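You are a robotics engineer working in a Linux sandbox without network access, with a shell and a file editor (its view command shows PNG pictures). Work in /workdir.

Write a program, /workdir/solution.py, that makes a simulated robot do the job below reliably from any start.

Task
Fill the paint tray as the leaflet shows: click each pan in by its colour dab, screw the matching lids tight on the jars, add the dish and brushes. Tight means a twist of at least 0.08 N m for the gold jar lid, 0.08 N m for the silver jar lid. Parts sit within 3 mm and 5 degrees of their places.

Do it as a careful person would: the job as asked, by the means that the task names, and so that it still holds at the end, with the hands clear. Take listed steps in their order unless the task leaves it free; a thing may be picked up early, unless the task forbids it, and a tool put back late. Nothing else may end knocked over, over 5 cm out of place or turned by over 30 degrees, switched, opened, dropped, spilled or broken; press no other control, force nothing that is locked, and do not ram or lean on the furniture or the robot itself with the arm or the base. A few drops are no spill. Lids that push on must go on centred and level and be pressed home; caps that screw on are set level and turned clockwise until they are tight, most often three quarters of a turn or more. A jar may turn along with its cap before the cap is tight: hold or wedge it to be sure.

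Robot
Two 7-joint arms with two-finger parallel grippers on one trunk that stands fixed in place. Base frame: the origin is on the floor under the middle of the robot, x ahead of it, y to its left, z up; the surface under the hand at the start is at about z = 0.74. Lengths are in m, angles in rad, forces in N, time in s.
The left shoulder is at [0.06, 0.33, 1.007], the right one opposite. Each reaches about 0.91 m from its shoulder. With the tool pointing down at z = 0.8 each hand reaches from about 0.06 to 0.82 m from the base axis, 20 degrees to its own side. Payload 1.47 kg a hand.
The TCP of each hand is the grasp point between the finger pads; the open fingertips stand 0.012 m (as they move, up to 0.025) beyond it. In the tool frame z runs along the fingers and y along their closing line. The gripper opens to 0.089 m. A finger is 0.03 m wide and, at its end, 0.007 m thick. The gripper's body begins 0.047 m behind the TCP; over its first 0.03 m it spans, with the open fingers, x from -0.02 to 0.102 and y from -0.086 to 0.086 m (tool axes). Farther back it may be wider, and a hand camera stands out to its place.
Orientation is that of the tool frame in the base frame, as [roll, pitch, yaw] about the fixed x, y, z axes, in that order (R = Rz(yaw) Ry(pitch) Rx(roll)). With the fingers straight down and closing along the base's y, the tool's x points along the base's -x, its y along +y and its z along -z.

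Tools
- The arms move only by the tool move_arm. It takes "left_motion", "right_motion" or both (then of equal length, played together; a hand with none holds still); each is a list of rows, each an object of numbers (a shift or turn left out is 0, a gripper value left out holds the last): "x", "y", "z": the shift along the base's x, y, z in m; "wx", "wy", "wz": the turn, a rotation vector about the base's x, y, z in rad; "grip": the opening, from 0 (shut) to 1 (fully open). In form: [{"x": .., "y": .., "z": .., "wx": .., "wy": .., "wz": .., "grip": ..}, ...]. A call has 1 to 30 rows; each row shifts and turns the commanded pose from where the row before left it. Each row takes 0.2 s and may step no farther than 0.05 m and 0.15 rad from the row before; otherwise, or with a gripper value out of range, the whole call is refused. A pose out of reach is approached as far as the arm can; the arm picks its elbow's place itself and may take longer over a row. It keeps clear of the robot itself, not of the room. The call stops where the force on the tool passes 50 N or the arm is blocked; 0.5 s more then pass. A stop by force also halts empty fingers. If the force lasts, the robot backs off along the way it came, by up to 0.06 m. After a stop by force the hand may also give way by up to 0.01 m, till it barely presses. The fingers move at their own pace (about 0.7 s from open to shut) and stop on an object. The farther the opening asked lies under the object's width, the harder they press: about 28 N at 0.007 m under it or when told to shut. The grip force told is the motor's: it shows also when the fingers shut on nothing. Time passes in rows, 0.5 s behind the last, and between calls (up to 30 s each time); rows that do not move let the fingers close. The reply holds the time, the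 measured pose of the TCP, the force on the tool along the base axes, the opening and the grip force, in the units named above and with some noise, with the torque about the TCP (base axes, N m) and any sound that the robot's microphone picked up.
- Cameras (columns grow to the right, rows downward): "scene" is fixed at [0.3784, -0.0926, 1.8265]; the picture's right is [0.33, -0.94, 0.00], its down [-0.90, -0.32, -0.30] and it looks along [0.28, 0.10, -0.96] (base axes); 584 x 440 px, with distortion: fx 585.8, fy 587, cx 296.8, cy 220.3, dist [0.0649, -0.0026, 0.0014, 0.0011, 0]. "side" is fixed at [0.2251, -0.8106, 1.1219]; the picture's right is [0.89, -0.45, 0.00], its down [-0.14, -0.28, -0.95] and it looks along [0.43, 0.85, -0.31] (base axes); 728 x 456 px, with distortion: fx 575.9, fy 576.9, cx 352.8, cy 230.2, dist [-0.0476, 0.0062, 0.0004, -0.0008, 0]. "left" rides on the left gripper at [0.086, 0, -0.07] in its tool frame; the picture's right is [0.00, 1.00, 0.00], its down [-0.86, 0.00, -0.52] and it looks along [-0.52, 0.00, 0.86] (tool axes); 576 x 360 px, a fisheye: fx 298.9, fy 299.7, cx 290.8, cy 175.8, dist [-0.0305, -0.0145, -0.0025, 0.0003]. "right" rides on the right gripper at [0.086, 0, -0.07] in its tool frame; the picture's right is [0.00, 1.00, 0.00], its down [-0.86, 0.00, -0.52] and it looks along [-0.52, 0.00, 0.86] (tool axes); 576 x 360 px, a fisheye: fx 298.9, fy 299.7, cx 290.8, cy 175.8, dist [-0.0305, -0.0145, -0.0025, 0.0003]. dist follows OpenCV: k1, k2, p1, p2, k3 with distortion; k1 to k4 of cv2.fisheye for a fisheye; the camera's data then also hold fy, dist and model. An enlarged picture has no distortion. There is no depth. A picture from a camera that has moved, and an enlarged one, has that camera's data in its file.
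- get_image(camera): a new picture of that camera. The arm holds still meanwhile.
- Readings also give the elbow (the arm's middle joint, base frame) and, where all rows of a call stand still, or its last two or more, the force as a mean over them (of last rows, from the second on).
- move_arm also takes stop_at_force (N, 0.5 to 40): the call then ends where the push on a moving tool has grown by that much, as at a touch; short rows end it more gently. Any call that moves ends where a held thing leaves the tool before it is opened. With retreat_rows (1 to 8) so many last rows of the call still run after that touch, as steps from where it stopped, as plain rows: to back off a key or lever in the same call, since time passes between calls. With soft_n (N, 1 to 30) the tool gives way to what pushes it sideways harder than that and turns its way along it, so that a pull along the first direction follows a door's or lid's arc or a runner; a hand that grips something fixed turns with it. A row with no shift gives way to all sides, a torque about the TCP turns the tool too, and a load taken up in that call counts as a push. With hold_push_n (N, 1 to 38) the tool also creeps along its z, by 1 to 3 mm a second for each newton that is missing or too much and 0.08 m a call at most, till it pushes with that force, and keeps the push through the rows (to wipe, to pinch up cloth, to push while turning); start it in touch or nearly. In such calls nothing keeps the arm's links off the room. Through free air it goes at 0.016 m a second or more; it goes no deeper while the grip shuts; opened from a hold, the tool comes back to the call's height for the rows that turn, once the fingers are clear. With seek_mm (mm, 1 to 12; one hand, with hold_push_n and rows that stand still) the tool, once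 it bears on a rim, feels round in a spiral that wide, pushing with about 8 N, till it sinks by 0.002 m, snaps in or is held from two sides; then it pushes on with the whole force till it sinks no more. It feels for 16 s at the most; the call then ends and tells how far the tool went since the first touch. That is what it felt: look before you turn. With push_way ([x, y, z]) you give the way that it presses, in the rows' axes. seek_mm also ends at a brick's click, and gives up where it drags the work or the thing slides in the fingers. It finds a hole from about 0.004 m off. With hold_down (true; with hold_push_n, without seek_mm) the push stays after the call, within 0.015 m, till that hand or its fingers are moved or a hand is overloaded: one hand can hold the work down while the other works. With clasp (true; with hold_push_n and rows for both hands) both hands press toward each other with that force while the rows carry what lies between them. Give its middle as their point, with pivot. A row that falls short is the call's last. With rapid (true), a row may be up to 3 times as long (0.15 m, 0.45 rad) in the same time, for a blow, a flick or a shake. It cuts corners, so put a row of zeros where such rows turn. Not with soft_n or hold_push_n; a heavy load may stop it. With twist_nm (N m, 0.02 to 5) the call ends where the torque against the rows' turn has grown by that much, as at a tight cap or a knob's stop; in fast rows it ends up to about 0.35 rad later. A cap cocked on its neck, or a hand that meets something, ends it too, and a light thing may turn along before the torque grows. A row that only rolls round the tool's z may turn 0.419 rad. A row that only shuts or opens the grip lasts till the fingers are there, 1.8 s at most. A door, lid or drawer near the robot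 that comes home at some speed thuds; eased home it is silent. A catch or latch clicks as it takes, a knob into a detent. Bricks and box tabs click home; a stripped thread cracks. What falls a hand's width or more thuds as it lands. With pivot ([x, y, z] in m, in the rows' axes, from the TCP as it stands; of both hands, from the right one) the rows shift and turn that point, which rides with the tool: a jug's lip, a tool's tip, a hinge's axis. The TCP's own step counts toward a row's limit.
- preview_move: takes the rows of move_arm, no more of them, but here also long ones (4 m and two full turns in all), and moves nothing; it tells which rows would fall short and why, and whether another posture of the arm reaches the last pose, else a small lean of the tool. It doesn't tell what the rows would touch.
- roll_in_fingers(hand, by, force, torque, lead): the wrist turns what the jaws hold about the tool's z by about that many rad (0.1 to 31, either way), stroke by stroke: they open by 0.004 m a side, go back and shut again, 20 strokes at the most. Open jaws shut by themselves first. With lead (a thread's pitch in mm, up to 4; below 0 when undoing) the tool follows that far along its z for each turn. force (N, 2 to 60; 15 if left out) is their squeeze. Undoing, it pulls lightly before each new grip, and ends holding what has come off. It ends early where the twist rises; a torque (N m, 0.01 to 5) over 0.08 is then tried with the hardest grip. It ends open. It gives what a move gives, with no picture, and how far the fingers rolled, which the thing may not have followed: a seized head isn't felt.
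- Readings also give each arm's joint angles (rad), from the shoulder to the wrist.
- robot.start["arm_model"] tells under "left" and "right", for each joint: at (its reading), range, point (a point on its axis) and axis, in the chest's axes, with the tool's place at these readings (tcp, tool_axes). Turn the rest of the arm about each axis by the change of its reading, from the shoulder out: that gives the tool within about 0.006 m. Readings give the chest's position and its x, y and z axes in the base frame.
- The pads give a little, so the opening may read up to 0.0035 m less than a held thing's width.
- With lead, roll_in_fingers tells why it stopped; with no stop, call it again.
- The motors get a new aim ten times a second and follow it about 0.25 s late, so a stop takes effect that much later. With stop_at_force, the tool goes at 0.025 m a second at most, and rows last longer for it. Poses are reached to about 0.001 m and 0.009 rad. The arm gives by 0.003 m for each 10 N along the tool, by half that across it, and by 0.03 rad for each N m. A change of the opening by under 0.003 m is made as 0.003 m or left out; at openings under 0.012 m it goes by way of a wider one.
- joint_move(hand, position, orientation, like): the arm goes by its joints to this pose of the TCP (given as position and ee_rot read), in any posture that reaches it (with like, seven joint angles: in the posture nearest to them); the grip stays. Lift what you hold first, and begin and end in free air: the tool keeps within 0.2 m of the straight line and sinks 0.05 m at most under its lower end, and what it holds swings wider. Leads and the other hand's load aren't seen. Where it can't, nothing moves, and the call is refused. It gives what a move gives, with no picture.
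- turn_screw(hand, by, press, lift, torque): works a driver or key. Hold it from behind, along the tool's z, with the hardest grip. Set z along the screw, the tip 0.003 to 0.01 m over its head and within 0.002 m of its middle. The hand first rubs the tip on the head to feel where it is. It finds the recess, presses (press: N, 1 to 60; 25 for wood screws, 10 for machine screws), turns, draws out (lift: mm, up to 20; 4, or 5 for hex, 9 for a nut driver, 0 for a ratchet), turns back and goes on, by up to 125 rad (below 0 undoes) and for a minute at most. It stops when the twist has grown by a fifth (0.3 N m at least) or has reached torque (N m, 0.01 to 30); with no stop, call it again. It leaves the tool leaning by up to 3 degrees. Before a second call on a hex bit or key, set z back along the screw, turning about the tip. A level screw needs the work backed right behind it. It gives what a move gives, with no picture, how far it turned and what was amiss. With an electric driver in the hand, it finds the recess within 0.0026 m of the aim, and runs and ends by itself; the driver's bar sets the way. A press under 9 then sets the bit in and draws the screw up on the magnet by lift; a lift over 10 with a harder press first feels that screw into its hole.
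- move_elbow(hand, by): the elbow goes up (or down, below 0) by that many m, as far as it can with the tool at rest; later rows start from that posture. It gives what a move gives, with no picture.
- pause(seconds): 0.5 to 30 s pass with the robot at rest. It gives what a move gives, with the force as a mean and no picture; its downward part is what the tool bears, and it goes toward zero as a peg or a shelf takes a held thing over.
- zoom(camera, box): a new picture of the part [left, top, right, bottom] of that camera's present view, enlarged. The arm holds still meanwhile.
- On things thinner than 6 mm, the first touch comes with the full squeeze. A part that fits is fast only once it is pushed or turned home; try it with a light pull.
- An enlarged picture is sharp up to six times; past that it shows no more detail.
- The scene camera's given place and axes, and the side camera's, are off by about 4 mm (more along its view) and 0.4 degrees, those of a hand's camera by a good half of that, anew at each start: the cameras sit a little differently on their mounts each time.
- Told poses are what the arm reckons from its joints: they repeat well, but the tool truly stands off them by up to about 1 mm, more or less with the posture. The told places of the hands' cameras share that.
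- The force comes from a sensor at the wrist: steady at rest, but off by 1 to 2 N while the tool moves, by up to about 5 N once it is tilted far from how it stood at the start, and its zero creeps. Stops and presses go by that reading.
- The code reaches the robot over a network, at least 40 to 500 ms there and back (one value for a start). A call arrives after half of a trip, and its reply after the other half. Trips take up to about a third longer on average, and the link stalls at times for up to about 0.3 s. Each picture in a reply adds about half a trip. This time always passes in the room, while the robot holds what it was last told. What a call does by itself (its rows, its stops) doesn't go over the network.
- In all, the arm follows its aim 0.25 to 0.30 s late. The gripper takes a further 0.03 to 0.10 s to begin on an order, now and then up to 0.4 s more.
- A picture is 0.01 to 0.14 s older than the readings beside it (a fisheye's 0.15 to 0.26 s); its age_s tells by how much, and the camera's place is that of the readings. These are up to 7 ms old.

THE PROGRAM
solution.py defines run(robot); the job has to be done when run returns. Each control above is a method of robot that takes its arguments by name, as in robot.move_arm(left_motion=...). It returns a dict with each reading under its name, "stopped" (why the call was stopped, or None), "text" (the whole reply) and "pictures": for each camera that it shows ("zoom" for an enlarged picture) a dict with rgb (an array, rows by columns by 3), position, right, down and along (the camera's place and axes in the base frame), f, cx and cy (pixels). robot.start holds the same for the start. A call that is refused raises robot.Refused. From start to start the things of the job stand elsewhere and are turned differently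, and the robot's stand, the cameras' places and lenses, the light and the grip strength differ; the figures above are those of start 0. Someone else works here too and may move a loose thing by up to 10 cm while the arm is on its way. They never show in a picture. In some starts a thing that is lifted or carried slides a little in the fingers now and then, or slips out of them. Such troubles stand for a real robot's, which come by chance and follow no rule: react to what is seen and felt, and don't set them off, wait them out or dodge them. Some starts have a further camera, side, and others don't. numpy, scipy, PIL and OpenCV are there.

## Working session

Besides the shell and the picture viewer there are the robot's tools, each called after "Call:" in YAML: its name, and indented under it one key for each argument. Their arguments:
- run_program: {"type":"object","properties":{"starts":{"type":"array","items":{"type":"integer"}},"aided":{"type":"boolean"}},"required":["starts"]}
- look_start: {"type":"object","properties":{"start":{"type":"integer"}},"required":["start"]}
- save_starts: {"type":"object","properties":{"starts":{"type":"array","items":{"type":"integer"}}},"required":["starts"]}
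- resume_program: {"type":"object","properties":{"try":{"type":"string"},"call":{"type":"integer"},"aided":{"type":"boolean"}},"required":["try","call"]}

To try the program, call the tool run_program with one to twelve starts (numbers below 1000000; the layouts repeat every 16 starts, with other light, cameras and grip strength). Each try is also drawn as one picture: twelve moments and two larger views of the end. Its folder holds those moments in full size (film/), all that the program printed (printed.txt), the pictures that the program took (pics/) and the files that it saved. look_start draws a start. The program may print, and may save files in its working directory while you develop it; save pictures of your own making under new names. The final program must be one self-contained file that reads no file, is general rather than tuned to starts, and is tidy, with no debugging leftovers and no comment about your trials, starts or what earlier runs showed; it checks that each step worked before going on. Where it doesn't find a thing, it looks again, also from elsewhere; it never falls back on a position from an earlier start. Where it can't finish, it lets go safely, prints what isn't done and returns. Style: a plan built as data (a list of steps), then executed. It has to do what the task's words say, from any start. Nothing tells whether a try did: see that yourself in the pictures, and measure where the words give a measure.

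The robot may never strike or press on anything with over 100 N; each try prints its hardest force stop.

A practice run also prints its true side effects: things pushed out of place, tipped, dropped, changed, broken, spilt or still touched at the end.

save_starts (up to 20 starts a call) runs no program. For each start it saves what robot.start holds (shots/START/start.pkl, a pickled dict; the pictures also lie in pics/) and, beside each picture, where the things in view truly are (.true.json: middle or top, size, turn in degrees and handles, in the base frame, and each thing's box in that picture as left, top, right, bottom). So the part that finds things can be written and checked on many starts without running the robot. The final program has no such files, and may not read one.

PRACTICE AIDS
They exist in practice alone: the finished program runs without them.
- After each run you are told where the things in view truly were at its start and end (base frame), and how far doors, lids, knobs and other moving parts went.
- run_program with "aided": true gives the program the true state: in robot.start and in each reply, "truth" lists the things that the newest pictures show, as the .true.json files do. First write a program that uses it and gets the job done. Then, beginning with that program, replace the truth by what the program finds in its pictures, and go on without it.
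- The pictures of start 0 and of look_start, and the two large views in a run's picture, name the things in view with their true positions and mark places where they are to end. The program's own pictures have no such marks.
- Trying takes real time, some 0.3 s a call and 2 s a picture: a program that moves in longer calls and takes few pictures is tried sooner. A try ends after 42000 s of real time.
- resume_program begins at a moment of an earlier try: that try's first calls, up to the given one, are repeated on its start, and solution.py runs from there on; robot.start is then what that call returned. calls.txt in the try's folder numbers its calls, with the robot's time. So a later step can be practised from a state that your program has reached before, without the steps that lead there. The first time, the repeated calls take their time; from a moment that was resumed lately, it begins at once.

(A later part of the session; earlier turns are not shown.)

Call:
run_program:
  starts: [24,33,36]

```text
start 24: the program ran to its end; ended at 194 s after 130 calls; force stops 0; side effects: none; picture: runs/033_start24/film.png
truly, at the start (base frame, m): paint tray middle [0.602, -0.034, 0.755], turned -85.0 degrees; gold wax jar middle [0.501, -0.381, 0.757], turned 178.0 degrees; silver wax jar middle [0.331, -0.098, 0.757], turned -56.0 degrees; mixing dish middle [0.59, -0.464, 0.748], turned -41.0 degrees; blue paintbrush middle [0.689, -0.34, 0.756], turned -90.0 degrees; blue paintbrush middle [0.731, -0.34, 0.756], turned -90.0 degrees; white paint pan middle [0.56, 0.388, 0.746], turned -97.0 degrees; yellow paint pan middle [0.652, 0.326, 0.746], turned -101.0 degrees; orange paint pan middle [0.821, 0.091, 0.746], turned -85.0 degrees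; red paint pan middle [0.706, 0.201, 0.746], turned -92.0 degrees; pink paint pan middle [0.737, 0.35, 0.746], turned 65.0 degrees; purple paint pan middle [0.441, 0.04, 0.746], turned -118.0 degrees; blue paint pan middle [0.62, 0.178, 0.746], turned -68.0 degrees; teal paint pan middle [0.476, 0.19, 0.746], turned -106.0 degrees; green paint pan middle [0.762, 0.091, 0.746], turned -174.0 degrees; brown paint pan middle [0.538, 0.232, 0.746], turned -16.0 degrees
truly, at the end (base frame, m): paint tray middle [0.597, -0.031, 0.755], turned -87.0 degrees; gold wax jar middle [0.501, -0.381, 0.757], turned 178.0 degrees; silver wax jar middle [0.331, -0.098, 0.757], turned -56.0 degrees; mixing dish middle [0.562, -0.13, 0.764], turned 93.0 degrees; blue paintbrush middle [0.689, -0.34, 0.756], turned -90.0 degrees; blue paintbrush middle [0.731, -0.34, 0.756], turned -90.0 degrees; white paint pan middle [0.56, 0.388, 0.746], turned -97.0 degrees; yellow paint pan middle [0.652, 0.326, 0.746], turned -101.0 degrees; orange paint pan middle [0.821, 0.091, 0.746], turned -85.0 degrees; red paint pan middle [0.706, 0.201, 0.746], turned -92.0 degrees; pink paint pan middle [0.737, 0.35, 0.746], turned 65.0 degrees; purple paint pan middle [0.441, 0.04, 0.746], turned -118.0 degrees; blue paint pan middle [0.62, 0.178, 0.746], turned -68.0 degrees; teal paint pan middle [0.476, 0.19, 0.746], turned -106.0 degrees; green paint pan middle [0.762, 0.091, 0.746], turned -174.0 degrees; brown paint pan middle [0.538, 0.232, 0.746], turned -16.0 degrees
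0 0 0 [0, 0, 0, 0] h 0.2 [0.2, -1.0, 0.0] tray [-0.2 -0.6] -0.0
1.4 0 0 [0, 0, 0, 0] h -0.2 [0.0, -2.0, 0.2] tray [-0.9  0. ] -0.3
-1.4 0 0 [0, 0, 0, 0] h 0.0 [0.1, -0.4, -0.1] tray [ 0.2 -0.3] -0.1
0 1.4 0 [0, 0, 0, 0] h 0.1 [-0.2, -1.0, 0.5] tray [-0.1  0.3] -0.1
0 -1.4 0 [0, 0, 0, 0] h 0.1 [0.8, -0.7, 0.5] tray [-0.3 -1.3] -0.4
1.2 1.2 0 [0, 0, 0, 0] h 0.1 [0.1, -2.0, -0.2] tray [-0.8 -0.1] -0.1
-1.2 1.0 0.015 [0, 0, 0, 0] h -0.1 [-0.4, -0.6, 0.8] tray [-0.2  0.5] -0.0
0.5 -0.5 -0.02 [0, 0, 0, 0] h -0.3 [0.8, -1.5, 0.3] tray [-0.4 -2. ] -0.4
0 0 0.02 [0, 0, 0, 0] h -0.1 [-0.1, -1.2, 0.0] tray [-0.5 -1. ] -0.2

start 33: the program ran to its end; ended at 230 s after 128 calls; force stops 0; side effects: none; picture: runs/033_start33/film.png
truly, at the start (base frame, m): paint tray middle [0.576, -0.092, 0.755], turned -89.0 degrees; gold wax jar middle [0.407, -0.388, 0.757], turned 20.0 degrees; silver wax jar middle [0.486, -0.301, 0.757], turned 140.0 degrees; mixing dish middle [0.448, -0.521, 0.748], turned -171.0 degrees; blue paintbrush middle [0.689, -0.39, 0.756], turned -90.0 degrees; blue paintbrush middle [0.731, -0.39, 0.756], turned -90.0 degrees; white paint pan middle [0.735, 0.365, 0.746], turned -77.0 degrees; yellow paint pan middle [0.408, 0.173, 0.746], turned -88.0 degrees; orange paint pan middle [0.741, 0.082, 0.746], turned -92.0 degrees; red paint pan middle [0.613, 0.119, 0.746], turned -120.0 degrees; pink paint pan middle [0.683, 0.191, 0.746], turned 127.0 degrees; purple paint pan middle [0.531, 0.131, 0.746], turned 99.0 degrees; blue paint pan middle [0.754, 0.239, 0.746], turned 34.0 degrees; teal paint pan middle [0.548, 0.201, 0.746], turned 25.0 degrees; green paint pan middle [0.734, 0.022, 0.746], turned 5.0 degrees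; brown paint pan middle [0.618, 0.424, 0.746], turned -49.0 degrees
truly, at the end (base frame, m): paint tray middle [0.58, -0.095, 0.755], turned -88.0 degrees; gold wax jar middle [0.407, -0.388, 0.757], turned 20.0 degrees; silver wax jar middle [0.486, -0.301, 0.757], turned 140.0 degrees; mixing dish middle [0.544, -0.195, 0.764], turned -88.0 degrees; blue paintbrush middle [0.689, -0.39, 0.756], turned -90.0 degrees; blue paintbrush middle [0.731, -0.39, 0.756], turned -90.0 degrees; white paint pan middle [0.735, 0.365, 0.746], turned -77.0 degrees; yellow paint pan middle [0.408, 0.173, 0.746], turned -88.0 degrees; orange paint pan middle [0.741, 0.082, 0.746], turned -92.0 degrees; red paint pan middle [0.613, 0.119, 0.746], turned -120.0 degrees; pink paint pan middle [0.683, 0.191, 0.746], turned 127.0 degrees; purple paint pan middle [0.531, 0.131, 0.746], turned 99.0 degrees; blue paint pan middle [0.754, 0.239, 0.746], turned 34.0 degrees; teal paint pan middle [0.548, 0.201, 0.746], turned 25.0 degrees; green paint pan middle [0.734, 0.022, 0.746], turned 5.0 degrees; brown paint pan middle [0.618, 0.424, 0.746], turned -49.0 degrees
0 0 0 [0, 0, 0, 0] h -0.2 [0.7, 1.0, 0.7] tray [0.7 0.8] 0.2
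1.4 0 0 [0, 0, 0, 0] h -0.1 [-0.6, 0.4, 0.6] tray [0.  0.4] 0.1
-1.4 0 0 [0, 0, 0, 0] h -0.1 [-0.4, 1.4, 0.3] tray [0.5 0.7] 0.2
0 1.4 0 [0, 0, 0, 0] h 0.1 [-0.5, 0.5, 0.1] tray [0.5 1.5] 0.3
0 -1.4 0 [0, 0, 0, 0] h -0.1 [0.8, 2.5, 0.4] tray [-0. -0.] 0.0
1.2 1.2 0 [0, 0, 0, 0] h -0.1 [-1.0, 0.7, 0.4] tray [0.1 0.9] 0.2
-1.2 1.0 0.015 [0, 0, 0, 0] h -0.2 [-1.2, 2.5, 0.7] tray [0.6 0.9] 0.2
0.5 -0.5 -0.02 [0, 0, 0, 0] h -0.2 [-0.4, 0.8, 0.4] tray [0.3 0.1] 0.1
0 0 0.02 [0, 0, 0, 0] h -0.3 [-0.3, 1.9, 0.3] tray [0.5 0.1] 0.0

start 36: the program ran to its end; ended at 219 s after 130 calls; force stops 0; side effects: none; picture: runs/033_start36/film.png
truly, at the start (base frame, m): paint tray middle [0.581, -0.003, 0.755], turned 1.0 degrees; gold wax jar middle [0.575, -0.319, 0.757], turned 91.0 degrees; silver wax jar middle [0.595, -0.253, 0.757], turned -70.0 degrees; mixing dish middle [0.517, -0.517, 0.748], turned 63.0 degrees; blue paintbrush middle [0.739, -0.29, 0.756], turned -90.0 degrees; blue paintbrush middle [0.781, -0.29, 0.756], turned -90.0 degrees; white paint pan middle [0.745, 0.447, 0.746], turned -92.0 degrees; yellow paint pan middle [0.521, 0.266, 0.746], turned -168.0 degrees; orange paint pan middle [0.824, 0.27, 0.746], turned -12.0 degrees; red paint pan middle [0.748, 0.238, 0.746], turned -105.0 degrees; pink paint pan middle [0.849, 0.4, 0.746], turned 62.0 degrees; purple paint pan middle [0.616, 0.222, 0.746], turned -178.0 degrees; blue paint pan middle [0.605, 0.367, 0.746], turned -32.0 degrees; teal paint pan middle [0.691, 0.168, 0.746], turned -88.0 degrees; green paint pan middle [0.792, 0.199, 0.746], turned -92.0 degrees; brown paint pan middle [0.55, 0.431, 0.746], turned 20.0 degrees
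truly, at the end (base frame, m): paint tray middle [0.575, -0.008, 0.755], turned -1.0 degrees; gold wax jar middle [0.575, -0.319, 0.757], turned 91.0 degrees; silver wax jar middle [0.57, -0.175, 0.757], turned -73.0 degrees; mixing dish middle [0.672, -0.05, 0.764], turned -1.0 degrees; blue paintbrush middle [0.739, -0.29, 0.756], turned -90.0 degrees; blue paintbrush middle [0.781, -0.29, 0.756], turned -90.0 degrees; white paint pan middle [0.745, 0.447, 0.746], turned -92.0 degrees; yellow paint pan middle [0.521, 0.266, 0.746], turned -168.0 degrees; orange paint pan middle [0.824, 0.27, 0.746], turned -12.0 degrees; red paint pan middle [0.748, 0.238, 0.746], turned -105.0 degrees; pink paint pan middle [0.849, 0.4, 0.746], turned 62.0 degrees; purple paint pan middle [0.616, 0.222, 0.746], turned -178.0 degrees; blue paint pan middle [0.605, 0.367, 0.746], turned -32.0 degrees; teal paint pan middle [0.691, 0.168, 0.746], turned -88.0 degrees; green paint pan middle [0.792, 0.199, 0.746], turned -92.0 degrees; brown paint pan middle [0.55, 0.431, 0.746], turned 20.0 degrees
0 0 0 [0, 0, 0, 0] h 0.4 [0.6, 0.2, 0.5] tray [-0.7 -1. ] -0.3
1.4 0 0 [0, 0, 0, 0] h -0.1 [-0.3, 0.3, 0.1] tray [-0.2 -0.7] -0.2
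-1.4 0 0 [0, 0, 0, 0] h 0.1 [0.7, -0.2, 1.0] tray [-1.8 -1.3] -0.4
0 1.4 0 [0, 0, 0, 0] h 0.1 [0.4, 0.9, 0.5] tray [-0.6 -1.4] -0.3
0 -1.4 0 [0, 0, 0, 0] h 0.1 [-0.2, -0.8, 0.5] tray [-0.1  0.1] -0.0
1.2 1.2 0 [0, 0, 0, 0] h 0.1 [-0.2, 0.5, 0.5] tray [ 0.1 -0.7] -0.2
-1.2 1.0 0.015 [0, 0, 0, 0] h -0.1 [0.0, -0.3, 0.7] tray [-1.8 -1.4] -0.5
0.5 -0.5 -0.02 [0, 0, 0, 0] h 0.2 [0.5, 0.4, 0.7] tray [-0.  -0.4] -0.1
0 0 0.02 [0, 0, 0, 0] h -0.0 [-0.2, -0.3, 0.7] tray [-0.8 -0.8] -0.2
```

```bash
cd /workdir && ls && cat build.sh && wc -l src/*.py && cat src/d_arm.py
```

```text
ba.py
ba2.py
ba3.py
build.sh
cfg.py
clk.py
clue.py
ctx.sh
dev0.py
dev1.py
ed.py
ends.py
explore_head.py
insp.py
lg.sh
mont.py
mount0r.npy
off.py
old
pics
pk.py
runs
shots
show.py
sol_dev.py
solution.py
src
start0
t1.py
t10.py
t2.py
t3.py
t4.py
t5.py
t6.py
t7.py
t8.py
t9.py
td.py
truth.py
v
wall.py
#!/bin/bash
# usage: build.sh extra files...
cd /workdir; cat src/a_geom.py src/b_view.py src/c_models.py src/d_arm.py src/e_survey.py src/e_track.py $(ls src/f_*.py src/g_*.py 2>/dev/null) "$@" > solution.py; cp solution.py sol_dev.py
   142 src/a_geom.py
   219 src/b_view.py
    80 src/c_models.py
   270 src/d_arm.py
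    30 src/devdrop.py
   101 src/devlog.py
   186 src/e_survey.py
    21 src/e_survey0.py
   186 src/e_track.py
    50 src/exp1.py
    72 src/exp2.py
    10 src/exp3.py
    10 src/exp4.py
    33 src/exp5.py
   320 src/f_plan.py
   562 src/g_job.py
  2292 total
# ---------------------------------------------------------------- the arms

class Trouble(Exception):
    """A step did not go as planned."""


FLIP = np.diag([1.0, -1.0, -1.0])
TIP = 24.8 * MM  # from the TCP to the fingertips, with the jaws half open or less
JAWS = 88.8 * MM
REACH = 0.638  # from shoulder to wrist, a little short of the stretched arm
UPPER_ARM, FOREARM, WRIST_BACK, WRIST_ASIDE = 0.298, 0.35, 0.247, 0.076
ROLL_LIMIT = 2.45
STILL = [{"x": 0.0}] * 3
EYE = Pose((85.7 * MM, 0, -70 * MM), Rot.from_euler("zy", [np.pi / 2, -0.5434]).as_matrix())  # a hand's camera on its tool


def tool_pose(tips, yaw, lean=(0, 0, 0)):
    """The TCP pose with the fingertips at a point, the camera toward yaw, leant by a rotation vector."""
    R = Rot.from_rotvec(lean).as_matrix() @ Pose.flat(0, 0, 0, yaw).R @ FLIP
    return Pose(np.asarray(tips) - TIP * R[:, 2], R)


def yaw_and_lean(R):
    axis = np.cross(-UP, R[:, 2])
    lean = axis / (np.linalg.norm(axis) + 1e-12) * np.arctan2(np.linalg.norm(axis), -R[2, 2])
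    return Pose(R=Rot.from_rotvec(-lean).as_matrix() @ R).yaw, lean


def finger_bodies(width):
    """The two fingers in the tool's frame."""
    inner = width / MM / 2
    tip = TIP / MM - 12.5 * max(0.0, (inner - 15) / 29.4) ** 2
    return [np.vstack([prism(rect(0, k * (inner + 3.5), 30, 7), tip), prism(rect(0, k * (inner + 9), 32, 18), tip - 42)])
            for k in (-1, 1)]


@lru_cache(maxsize=None)
def hand_points(width, slack):
    """Points over the gripper's body and its fingers, from a width to a slack beyond, in the tool's frame."""
    inner = width / MM / 2
    fingers = [(x, k * (inner + share * (slack / MM + 7 + back / 4)), TIP / MM - back) for back in (0, 4, 9, 15, 23, 33, 45)
               for x in range(-15, 16, 5 if back else 3) for k in (-1, 1) for share in np.linspace(0, 1, 3 if back else 5)]
    body = [grid((-20, 10, 40, 70, 102), np.linspace(-86, 86, 9), (-47, -77)), grid([118], (-25, 0, 25), [-65]),
            grid([-47], range(-45, 46, 18), range(-77, -180, -20))]
    return np.vstack([fingers, *body]) * MM


def on_approach(tool, level):
    """The pose at a level from which a hand comes down on a pose without sweeping its fingers sideways."""
    way = UP - tool.R[:, 1] * tool.R[2, 1]
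    return tool.shifted(way * (level - tool.p[2]) / way[2])


class Arm:
    """One arm: keeps the commanded pose, moves along straight lines, and takes pictures."""

    def __init__(self, link, side):
        self.link, self.side = link, side
        start = link.robot.start
        model = start["arm_model"][side]
        self.shoulder = np.array(start["chest position"]) + model["point"][0]
        self.base_sign, self.roll_sign = np.sign(model["axis"][0][2]), np.sign(model["axis"][6][2])
        self.lens = View(start["pictures"][side] if side in start["pictures"] else link.picture(side))
        self.offsets = []  # of the tool's readings from the places told with its pictures
        self.mount = None  # how the camera truly sits against its told place
        self.tangled = False  # whether a move has failed since the arm was last in its plain posture
        self.resume(anew=True)

    def reading(self, name):
        return self.link.reply[f"{self.side}_{name}"]

    @property
    def pose(self):
        return Pose(self.reading("position"), Rot.from_euler("xyz", self.reading("ee_rot")).as_matrix())

    @property
    def width(self):
        return self.reading("gripper_width")

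    @property
    def wound(self):
        """Whether the joints have wound far away from the plain posture, in which the elbow is up."""
        joints = self.reading("joint angles")
        return max(abs(joints[0] - self.base_sign * self.bearing(self.pose.p)), abs(joints[2]), abs(joints[4])) > 1.25

    def bearing(self, point):
        return np.arctan2(*(point - self.shoulder)[1::-1])

    def roll_at(self, pose):
        """The hand's turn from the posture in which its camera faces away from the shoulder."""
        return wrap(yaw_and_lean(pose.R)[0] - self.bearing(pose.p))

    def reaches(self, pose, spare=0.0):
        span = pose(-WRIST_BACK * UP) - self.shoulder
        along = span @ pose.R[:, 2]
        stretch = np.hypot(along, np.sqrt(span @ span - along ** 2) - WRIST_ASIDE)
        return stretch < REACH - spare and np.hypot(*span[:2]) > 0.22 and abs(self.roll_at(pose)) < ROLL_LIMIT

    def straightens(self, pose):
        """Whether a pose has the hand about in line with the forearm, or past that: there the arm swings wide."""
        span = pose(-WRIST_BACK * UP) - self.shoulder
        length = np.linalg.norm(span)
        bend = np.arccos(np.clip((length ** 2 + FOREARM ** 2 - UPPER_ARM ** 2) / (2 * length * FOREARM), -1, 1))
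        out, aside, up = pose.R[:, 2] @ Pose.flat(0, 0, 0, np.arctan2(span[1], span[0])).R
        return np.arctan2(out, -up) > np.arccos(-span[2] / length) - bend - 0.25 and abs(aside) < 0.62

    def resume(self, anew=False):
        """Takes the measured pose for the commanded one; anew, also the wrist's turn."""
        self.aim = self.pose
        near = self.roll_sign * self.reading("joint angles")[6] if anew else self.roll
        self.roll = near + wrap(self.roll_at(self.aim) - near)

    def rows_to(self, goal, speed):
        """Rows along a straight line, turning the way that keeps the wrist off its stop."""
        start, first = self.aim, self.roll
        last = self.roll_at(goal)
        if abs(wrap(last - first)) < 0.2:
            last = first + wrap(last - first)
        lean0, lean1 = yaw_and_lean(start.R)[1], yaw_and_lean(goal.R)[1]
        count = int(max(np.linalg.norm(goal.p - start.p) / (0.2 * speed), abs(last - first) / 0.14)) + 1
        while True:
            rows, before = [], start
            for t in np.arange(1, count + 1) / count:
                p = start.p + (goal.p - start.p) * t
                R = tool_pose(p, self.bearing(p) + first + (last - first) * t, lean0 + (lean1 - lean0) * t).R
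                rows.append(np.r_[p - before.p, Rot.from_matrix(R @ before.R.T).as_rotvec()])
                before = Pose(p, R)
            if np.linalg.norm(np.array(rows)[:, 3:], axis=1).max() < 0.148:
                break
            count += 1
        self.aim, self.roll = goal, last
        return [dict(zip(("x", "y", "z", "wx", "wy", "wz"), map(float, row))) for row in rows]

    def send(self, rows, **options):
        """Plays rows; returns why they were stopped, if they were."""
        for k in range(0, len(rows), 30):
            stopped = self.link.call("move_arm", **{f"{self.side}_motion": rows[k:k + 30]}, **options)["stopped"]
            if stopped and "left the tool" in stopped:
                self.resume()
                raise Trouble(f"it slipped out of the {self.side} hand")
            if stopped:
                return stopped
        return None

    def move(self, *goals, opening=None, speed=0.2):
        """Goes through poses in free air, and back again if the arm falls short of the last."""
        turning_point, first = goals[-2] if len(goals) > 1 else self.aim, self.roll
        rows = [row for goal in goals for row in self.rows_to(goal, speed)]
        if opening is not None:
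            rows[0]["grip"] = min(1.0, opening / JAWS)
        stopped = self.send(rows + [{"x": 0.0}])
        miss = self.pose.p - self.aim.p
        turn = Rot.from_matrix(self.pose.R @ self.aim.R.T).as_rotvec()
        if stopped or np.linalg.norm(miss) > 6 * MM or np.linalg.norm(turn) > 0.05:
            self.roll = (first + self.roll) / 2
            self.resume()
            if not stopped:
                self.send(self.rows_to(turning_point, speed))
                self.resume()
            self.tangled = True
            raise Trouble(f"the {self.side} hand did not arrive ({stopped or 'it fell short'})")
        self.aim = Pose(self.aim.p + 0.25 * miss, Rot.from_rotvec(0.25 * turn).as_matrix() @ self.aim.R)

    def travel(self, goal, level, **options):
        """Goes up to a level, and then over to above a pose."""
        self.move(self.aim.at_level(max(level, self.aim.p[2])), goal.at_level(max(level, goal.p[2])), **options)

    def unwind(self):
        """Brings the arm back to its plain posture, if need be."""
        if self.tangled or self.wound:
            ready = tool_pose([0.48, 0.8 * self.shoulder[1], TABLE + 0.17], 0.0)
            for goal in (self.aim.at_level(ready.p[2]), Pose(ready.p, self.aim.R)):
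                self.send(self.rows_to(goal, 0.2))
                self.resume()
            self.link.call("joint_move", hand=self.side, position=ready.p.tolist(), orientation=[np.pi, 0.0, 0.0],
                           like=[0.0, 0.0, 0.0, 2.0, 0.0, 1.1, 0.0])
            self.resume(anew=True)
            self.tangled = False

    def rise(self, height):
        """Goes straight up from where the hand is, also out of a push."""
        stopped = self.send(self.rows_to(self.aim.shifted(height * UP), 0.1) + [{"x": 0.0}])
        self.resume()
        if stopped:
            raise Trouble(f"the {self.side} hand was stopped on its way up ({stopped})")

    def feel(self, goal, force, speed=0.02):
        """Goes toward a pose until the tool pushes with a force; tells whether it did."""
        way = goal.p - self.aim.p
        stopped = self.send(self.rows_to(goal, speed), stop_at_force=force)
        if stopped:
            way /= np.linalg.norm(way)
            self.aim = self.aim.shifted(way * (way @ (self.pose.p - self.aim.p)))
        return bool(stopped)

    def descend(self, goal, play):
        """Goes down to a pose, or to just above a touch within some play of it; tells whether that worked."""
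        if self.feel(goal, 4):
            if self.pose.p[2] >= goal.p[2] + play:
                return False
            self.rise(1.2 * MM)
        return True

    def press(self, forces, done):
        """From a touch, presses straight down with each of some forces in turn until done() holds.
        The arm is springy and would also push outward, so its aim leans toward the shoulder."""
        start, depth = self.aim, 9 * MM
        outward = (start.p - self.shoulder) * [1, 1, 0]
        way, aside = -UP - 0.3 * outward / (outward @ outward), np.zeros(3)
        for force in (*forces, None):
            stopped = self.send(self.rows_to(start.shifted(depth * way + aside), 0.03) + [{"x": 0.0}] * 2)
            felt = np.array(self.reading("ft_force"))
            if stopped:
                return self.resume()
            if done() or force is None:
                break
            aside += felt * [1, 1, 0] / 4000
            depth = min(depth * force / max(felt[2], 1.0), depth + 15 * MM)
        self.send(self.rows_to(start, 0.05))

    def stir(self):
        """From a touch on a rim, leans on it lightly and goes round a small spiral until the load sinks."""
        level, middle = self.pose.p[2], self.aim.shifted(-3 * MM * UP)
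        for angle in np.arange(0.0, 14.0, 0.9):
            self.send(self.rows_to(middle.shifted((0.8 + 0.12 * angle) * MM * heading(angle)), 0.02))
            if self.pose.p[2] < level - 1.6 * MM:
                break

    def jaws(self, opening):
        self.send([{"grip": float(np.clip(opening / JAWS, 0, 1))}])
        return self.width

    def look(self, at, spread=0.42):
        """An enlarged picture that reaches `spread` rad to each side of a point."""
        height, width = self.lens.rgb.shape[:2]
        half = min(int(spread * self.lens.data["f"]), height // 2 - 1)
        u, v = np.clip(self.lens.project(at, self.pose * EYE), half, [width - half, height - half]).astype(int)
        picture = self.link.picture(self.side, [int(u - half), int(v - half), int(u + half), int(v + half)])
        self.offsets.append(self.pose(EYE.p) - picture["position"])
        view = View(dict(picture, position=picture["position"] + np.mean(self.offsets, 0)), self.mount or Pose())
        view.tool = view.told * EYE.inv()
        view.blind = [view.tool(body) for body in finger_bodies(self.width)]
        return view


class Link:
    """The robot, with its latest readings."""

    def __init__(self, robot):
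        self.robot, self.reply = robot, robot.start
        self.heard = ""  # the sounds picked up since this was last cleared

    def ask(self, name, **arguments):
        try:
            reply = getattr(self.robot, name)(**arguments)
        except self.robot.Refused as refusal:
            raise Trouble(f"{name} was refused: {refusal}") from None
        self.heard += " ".join(line for line in reply["text"].splitlines() if "heard" in line)
        return reply

    def call(self, name, **arguments):
        self.reply = self.ask(name, **arguments)
        return self.reply

    def picture(self, camera, box=None):
        if box is None:
            return self.ask("get_image", camera=camera)["pictures"][camera]
        return self.ask("zoom", camera=camera, box=box)["pictures"]["zoom"]
```

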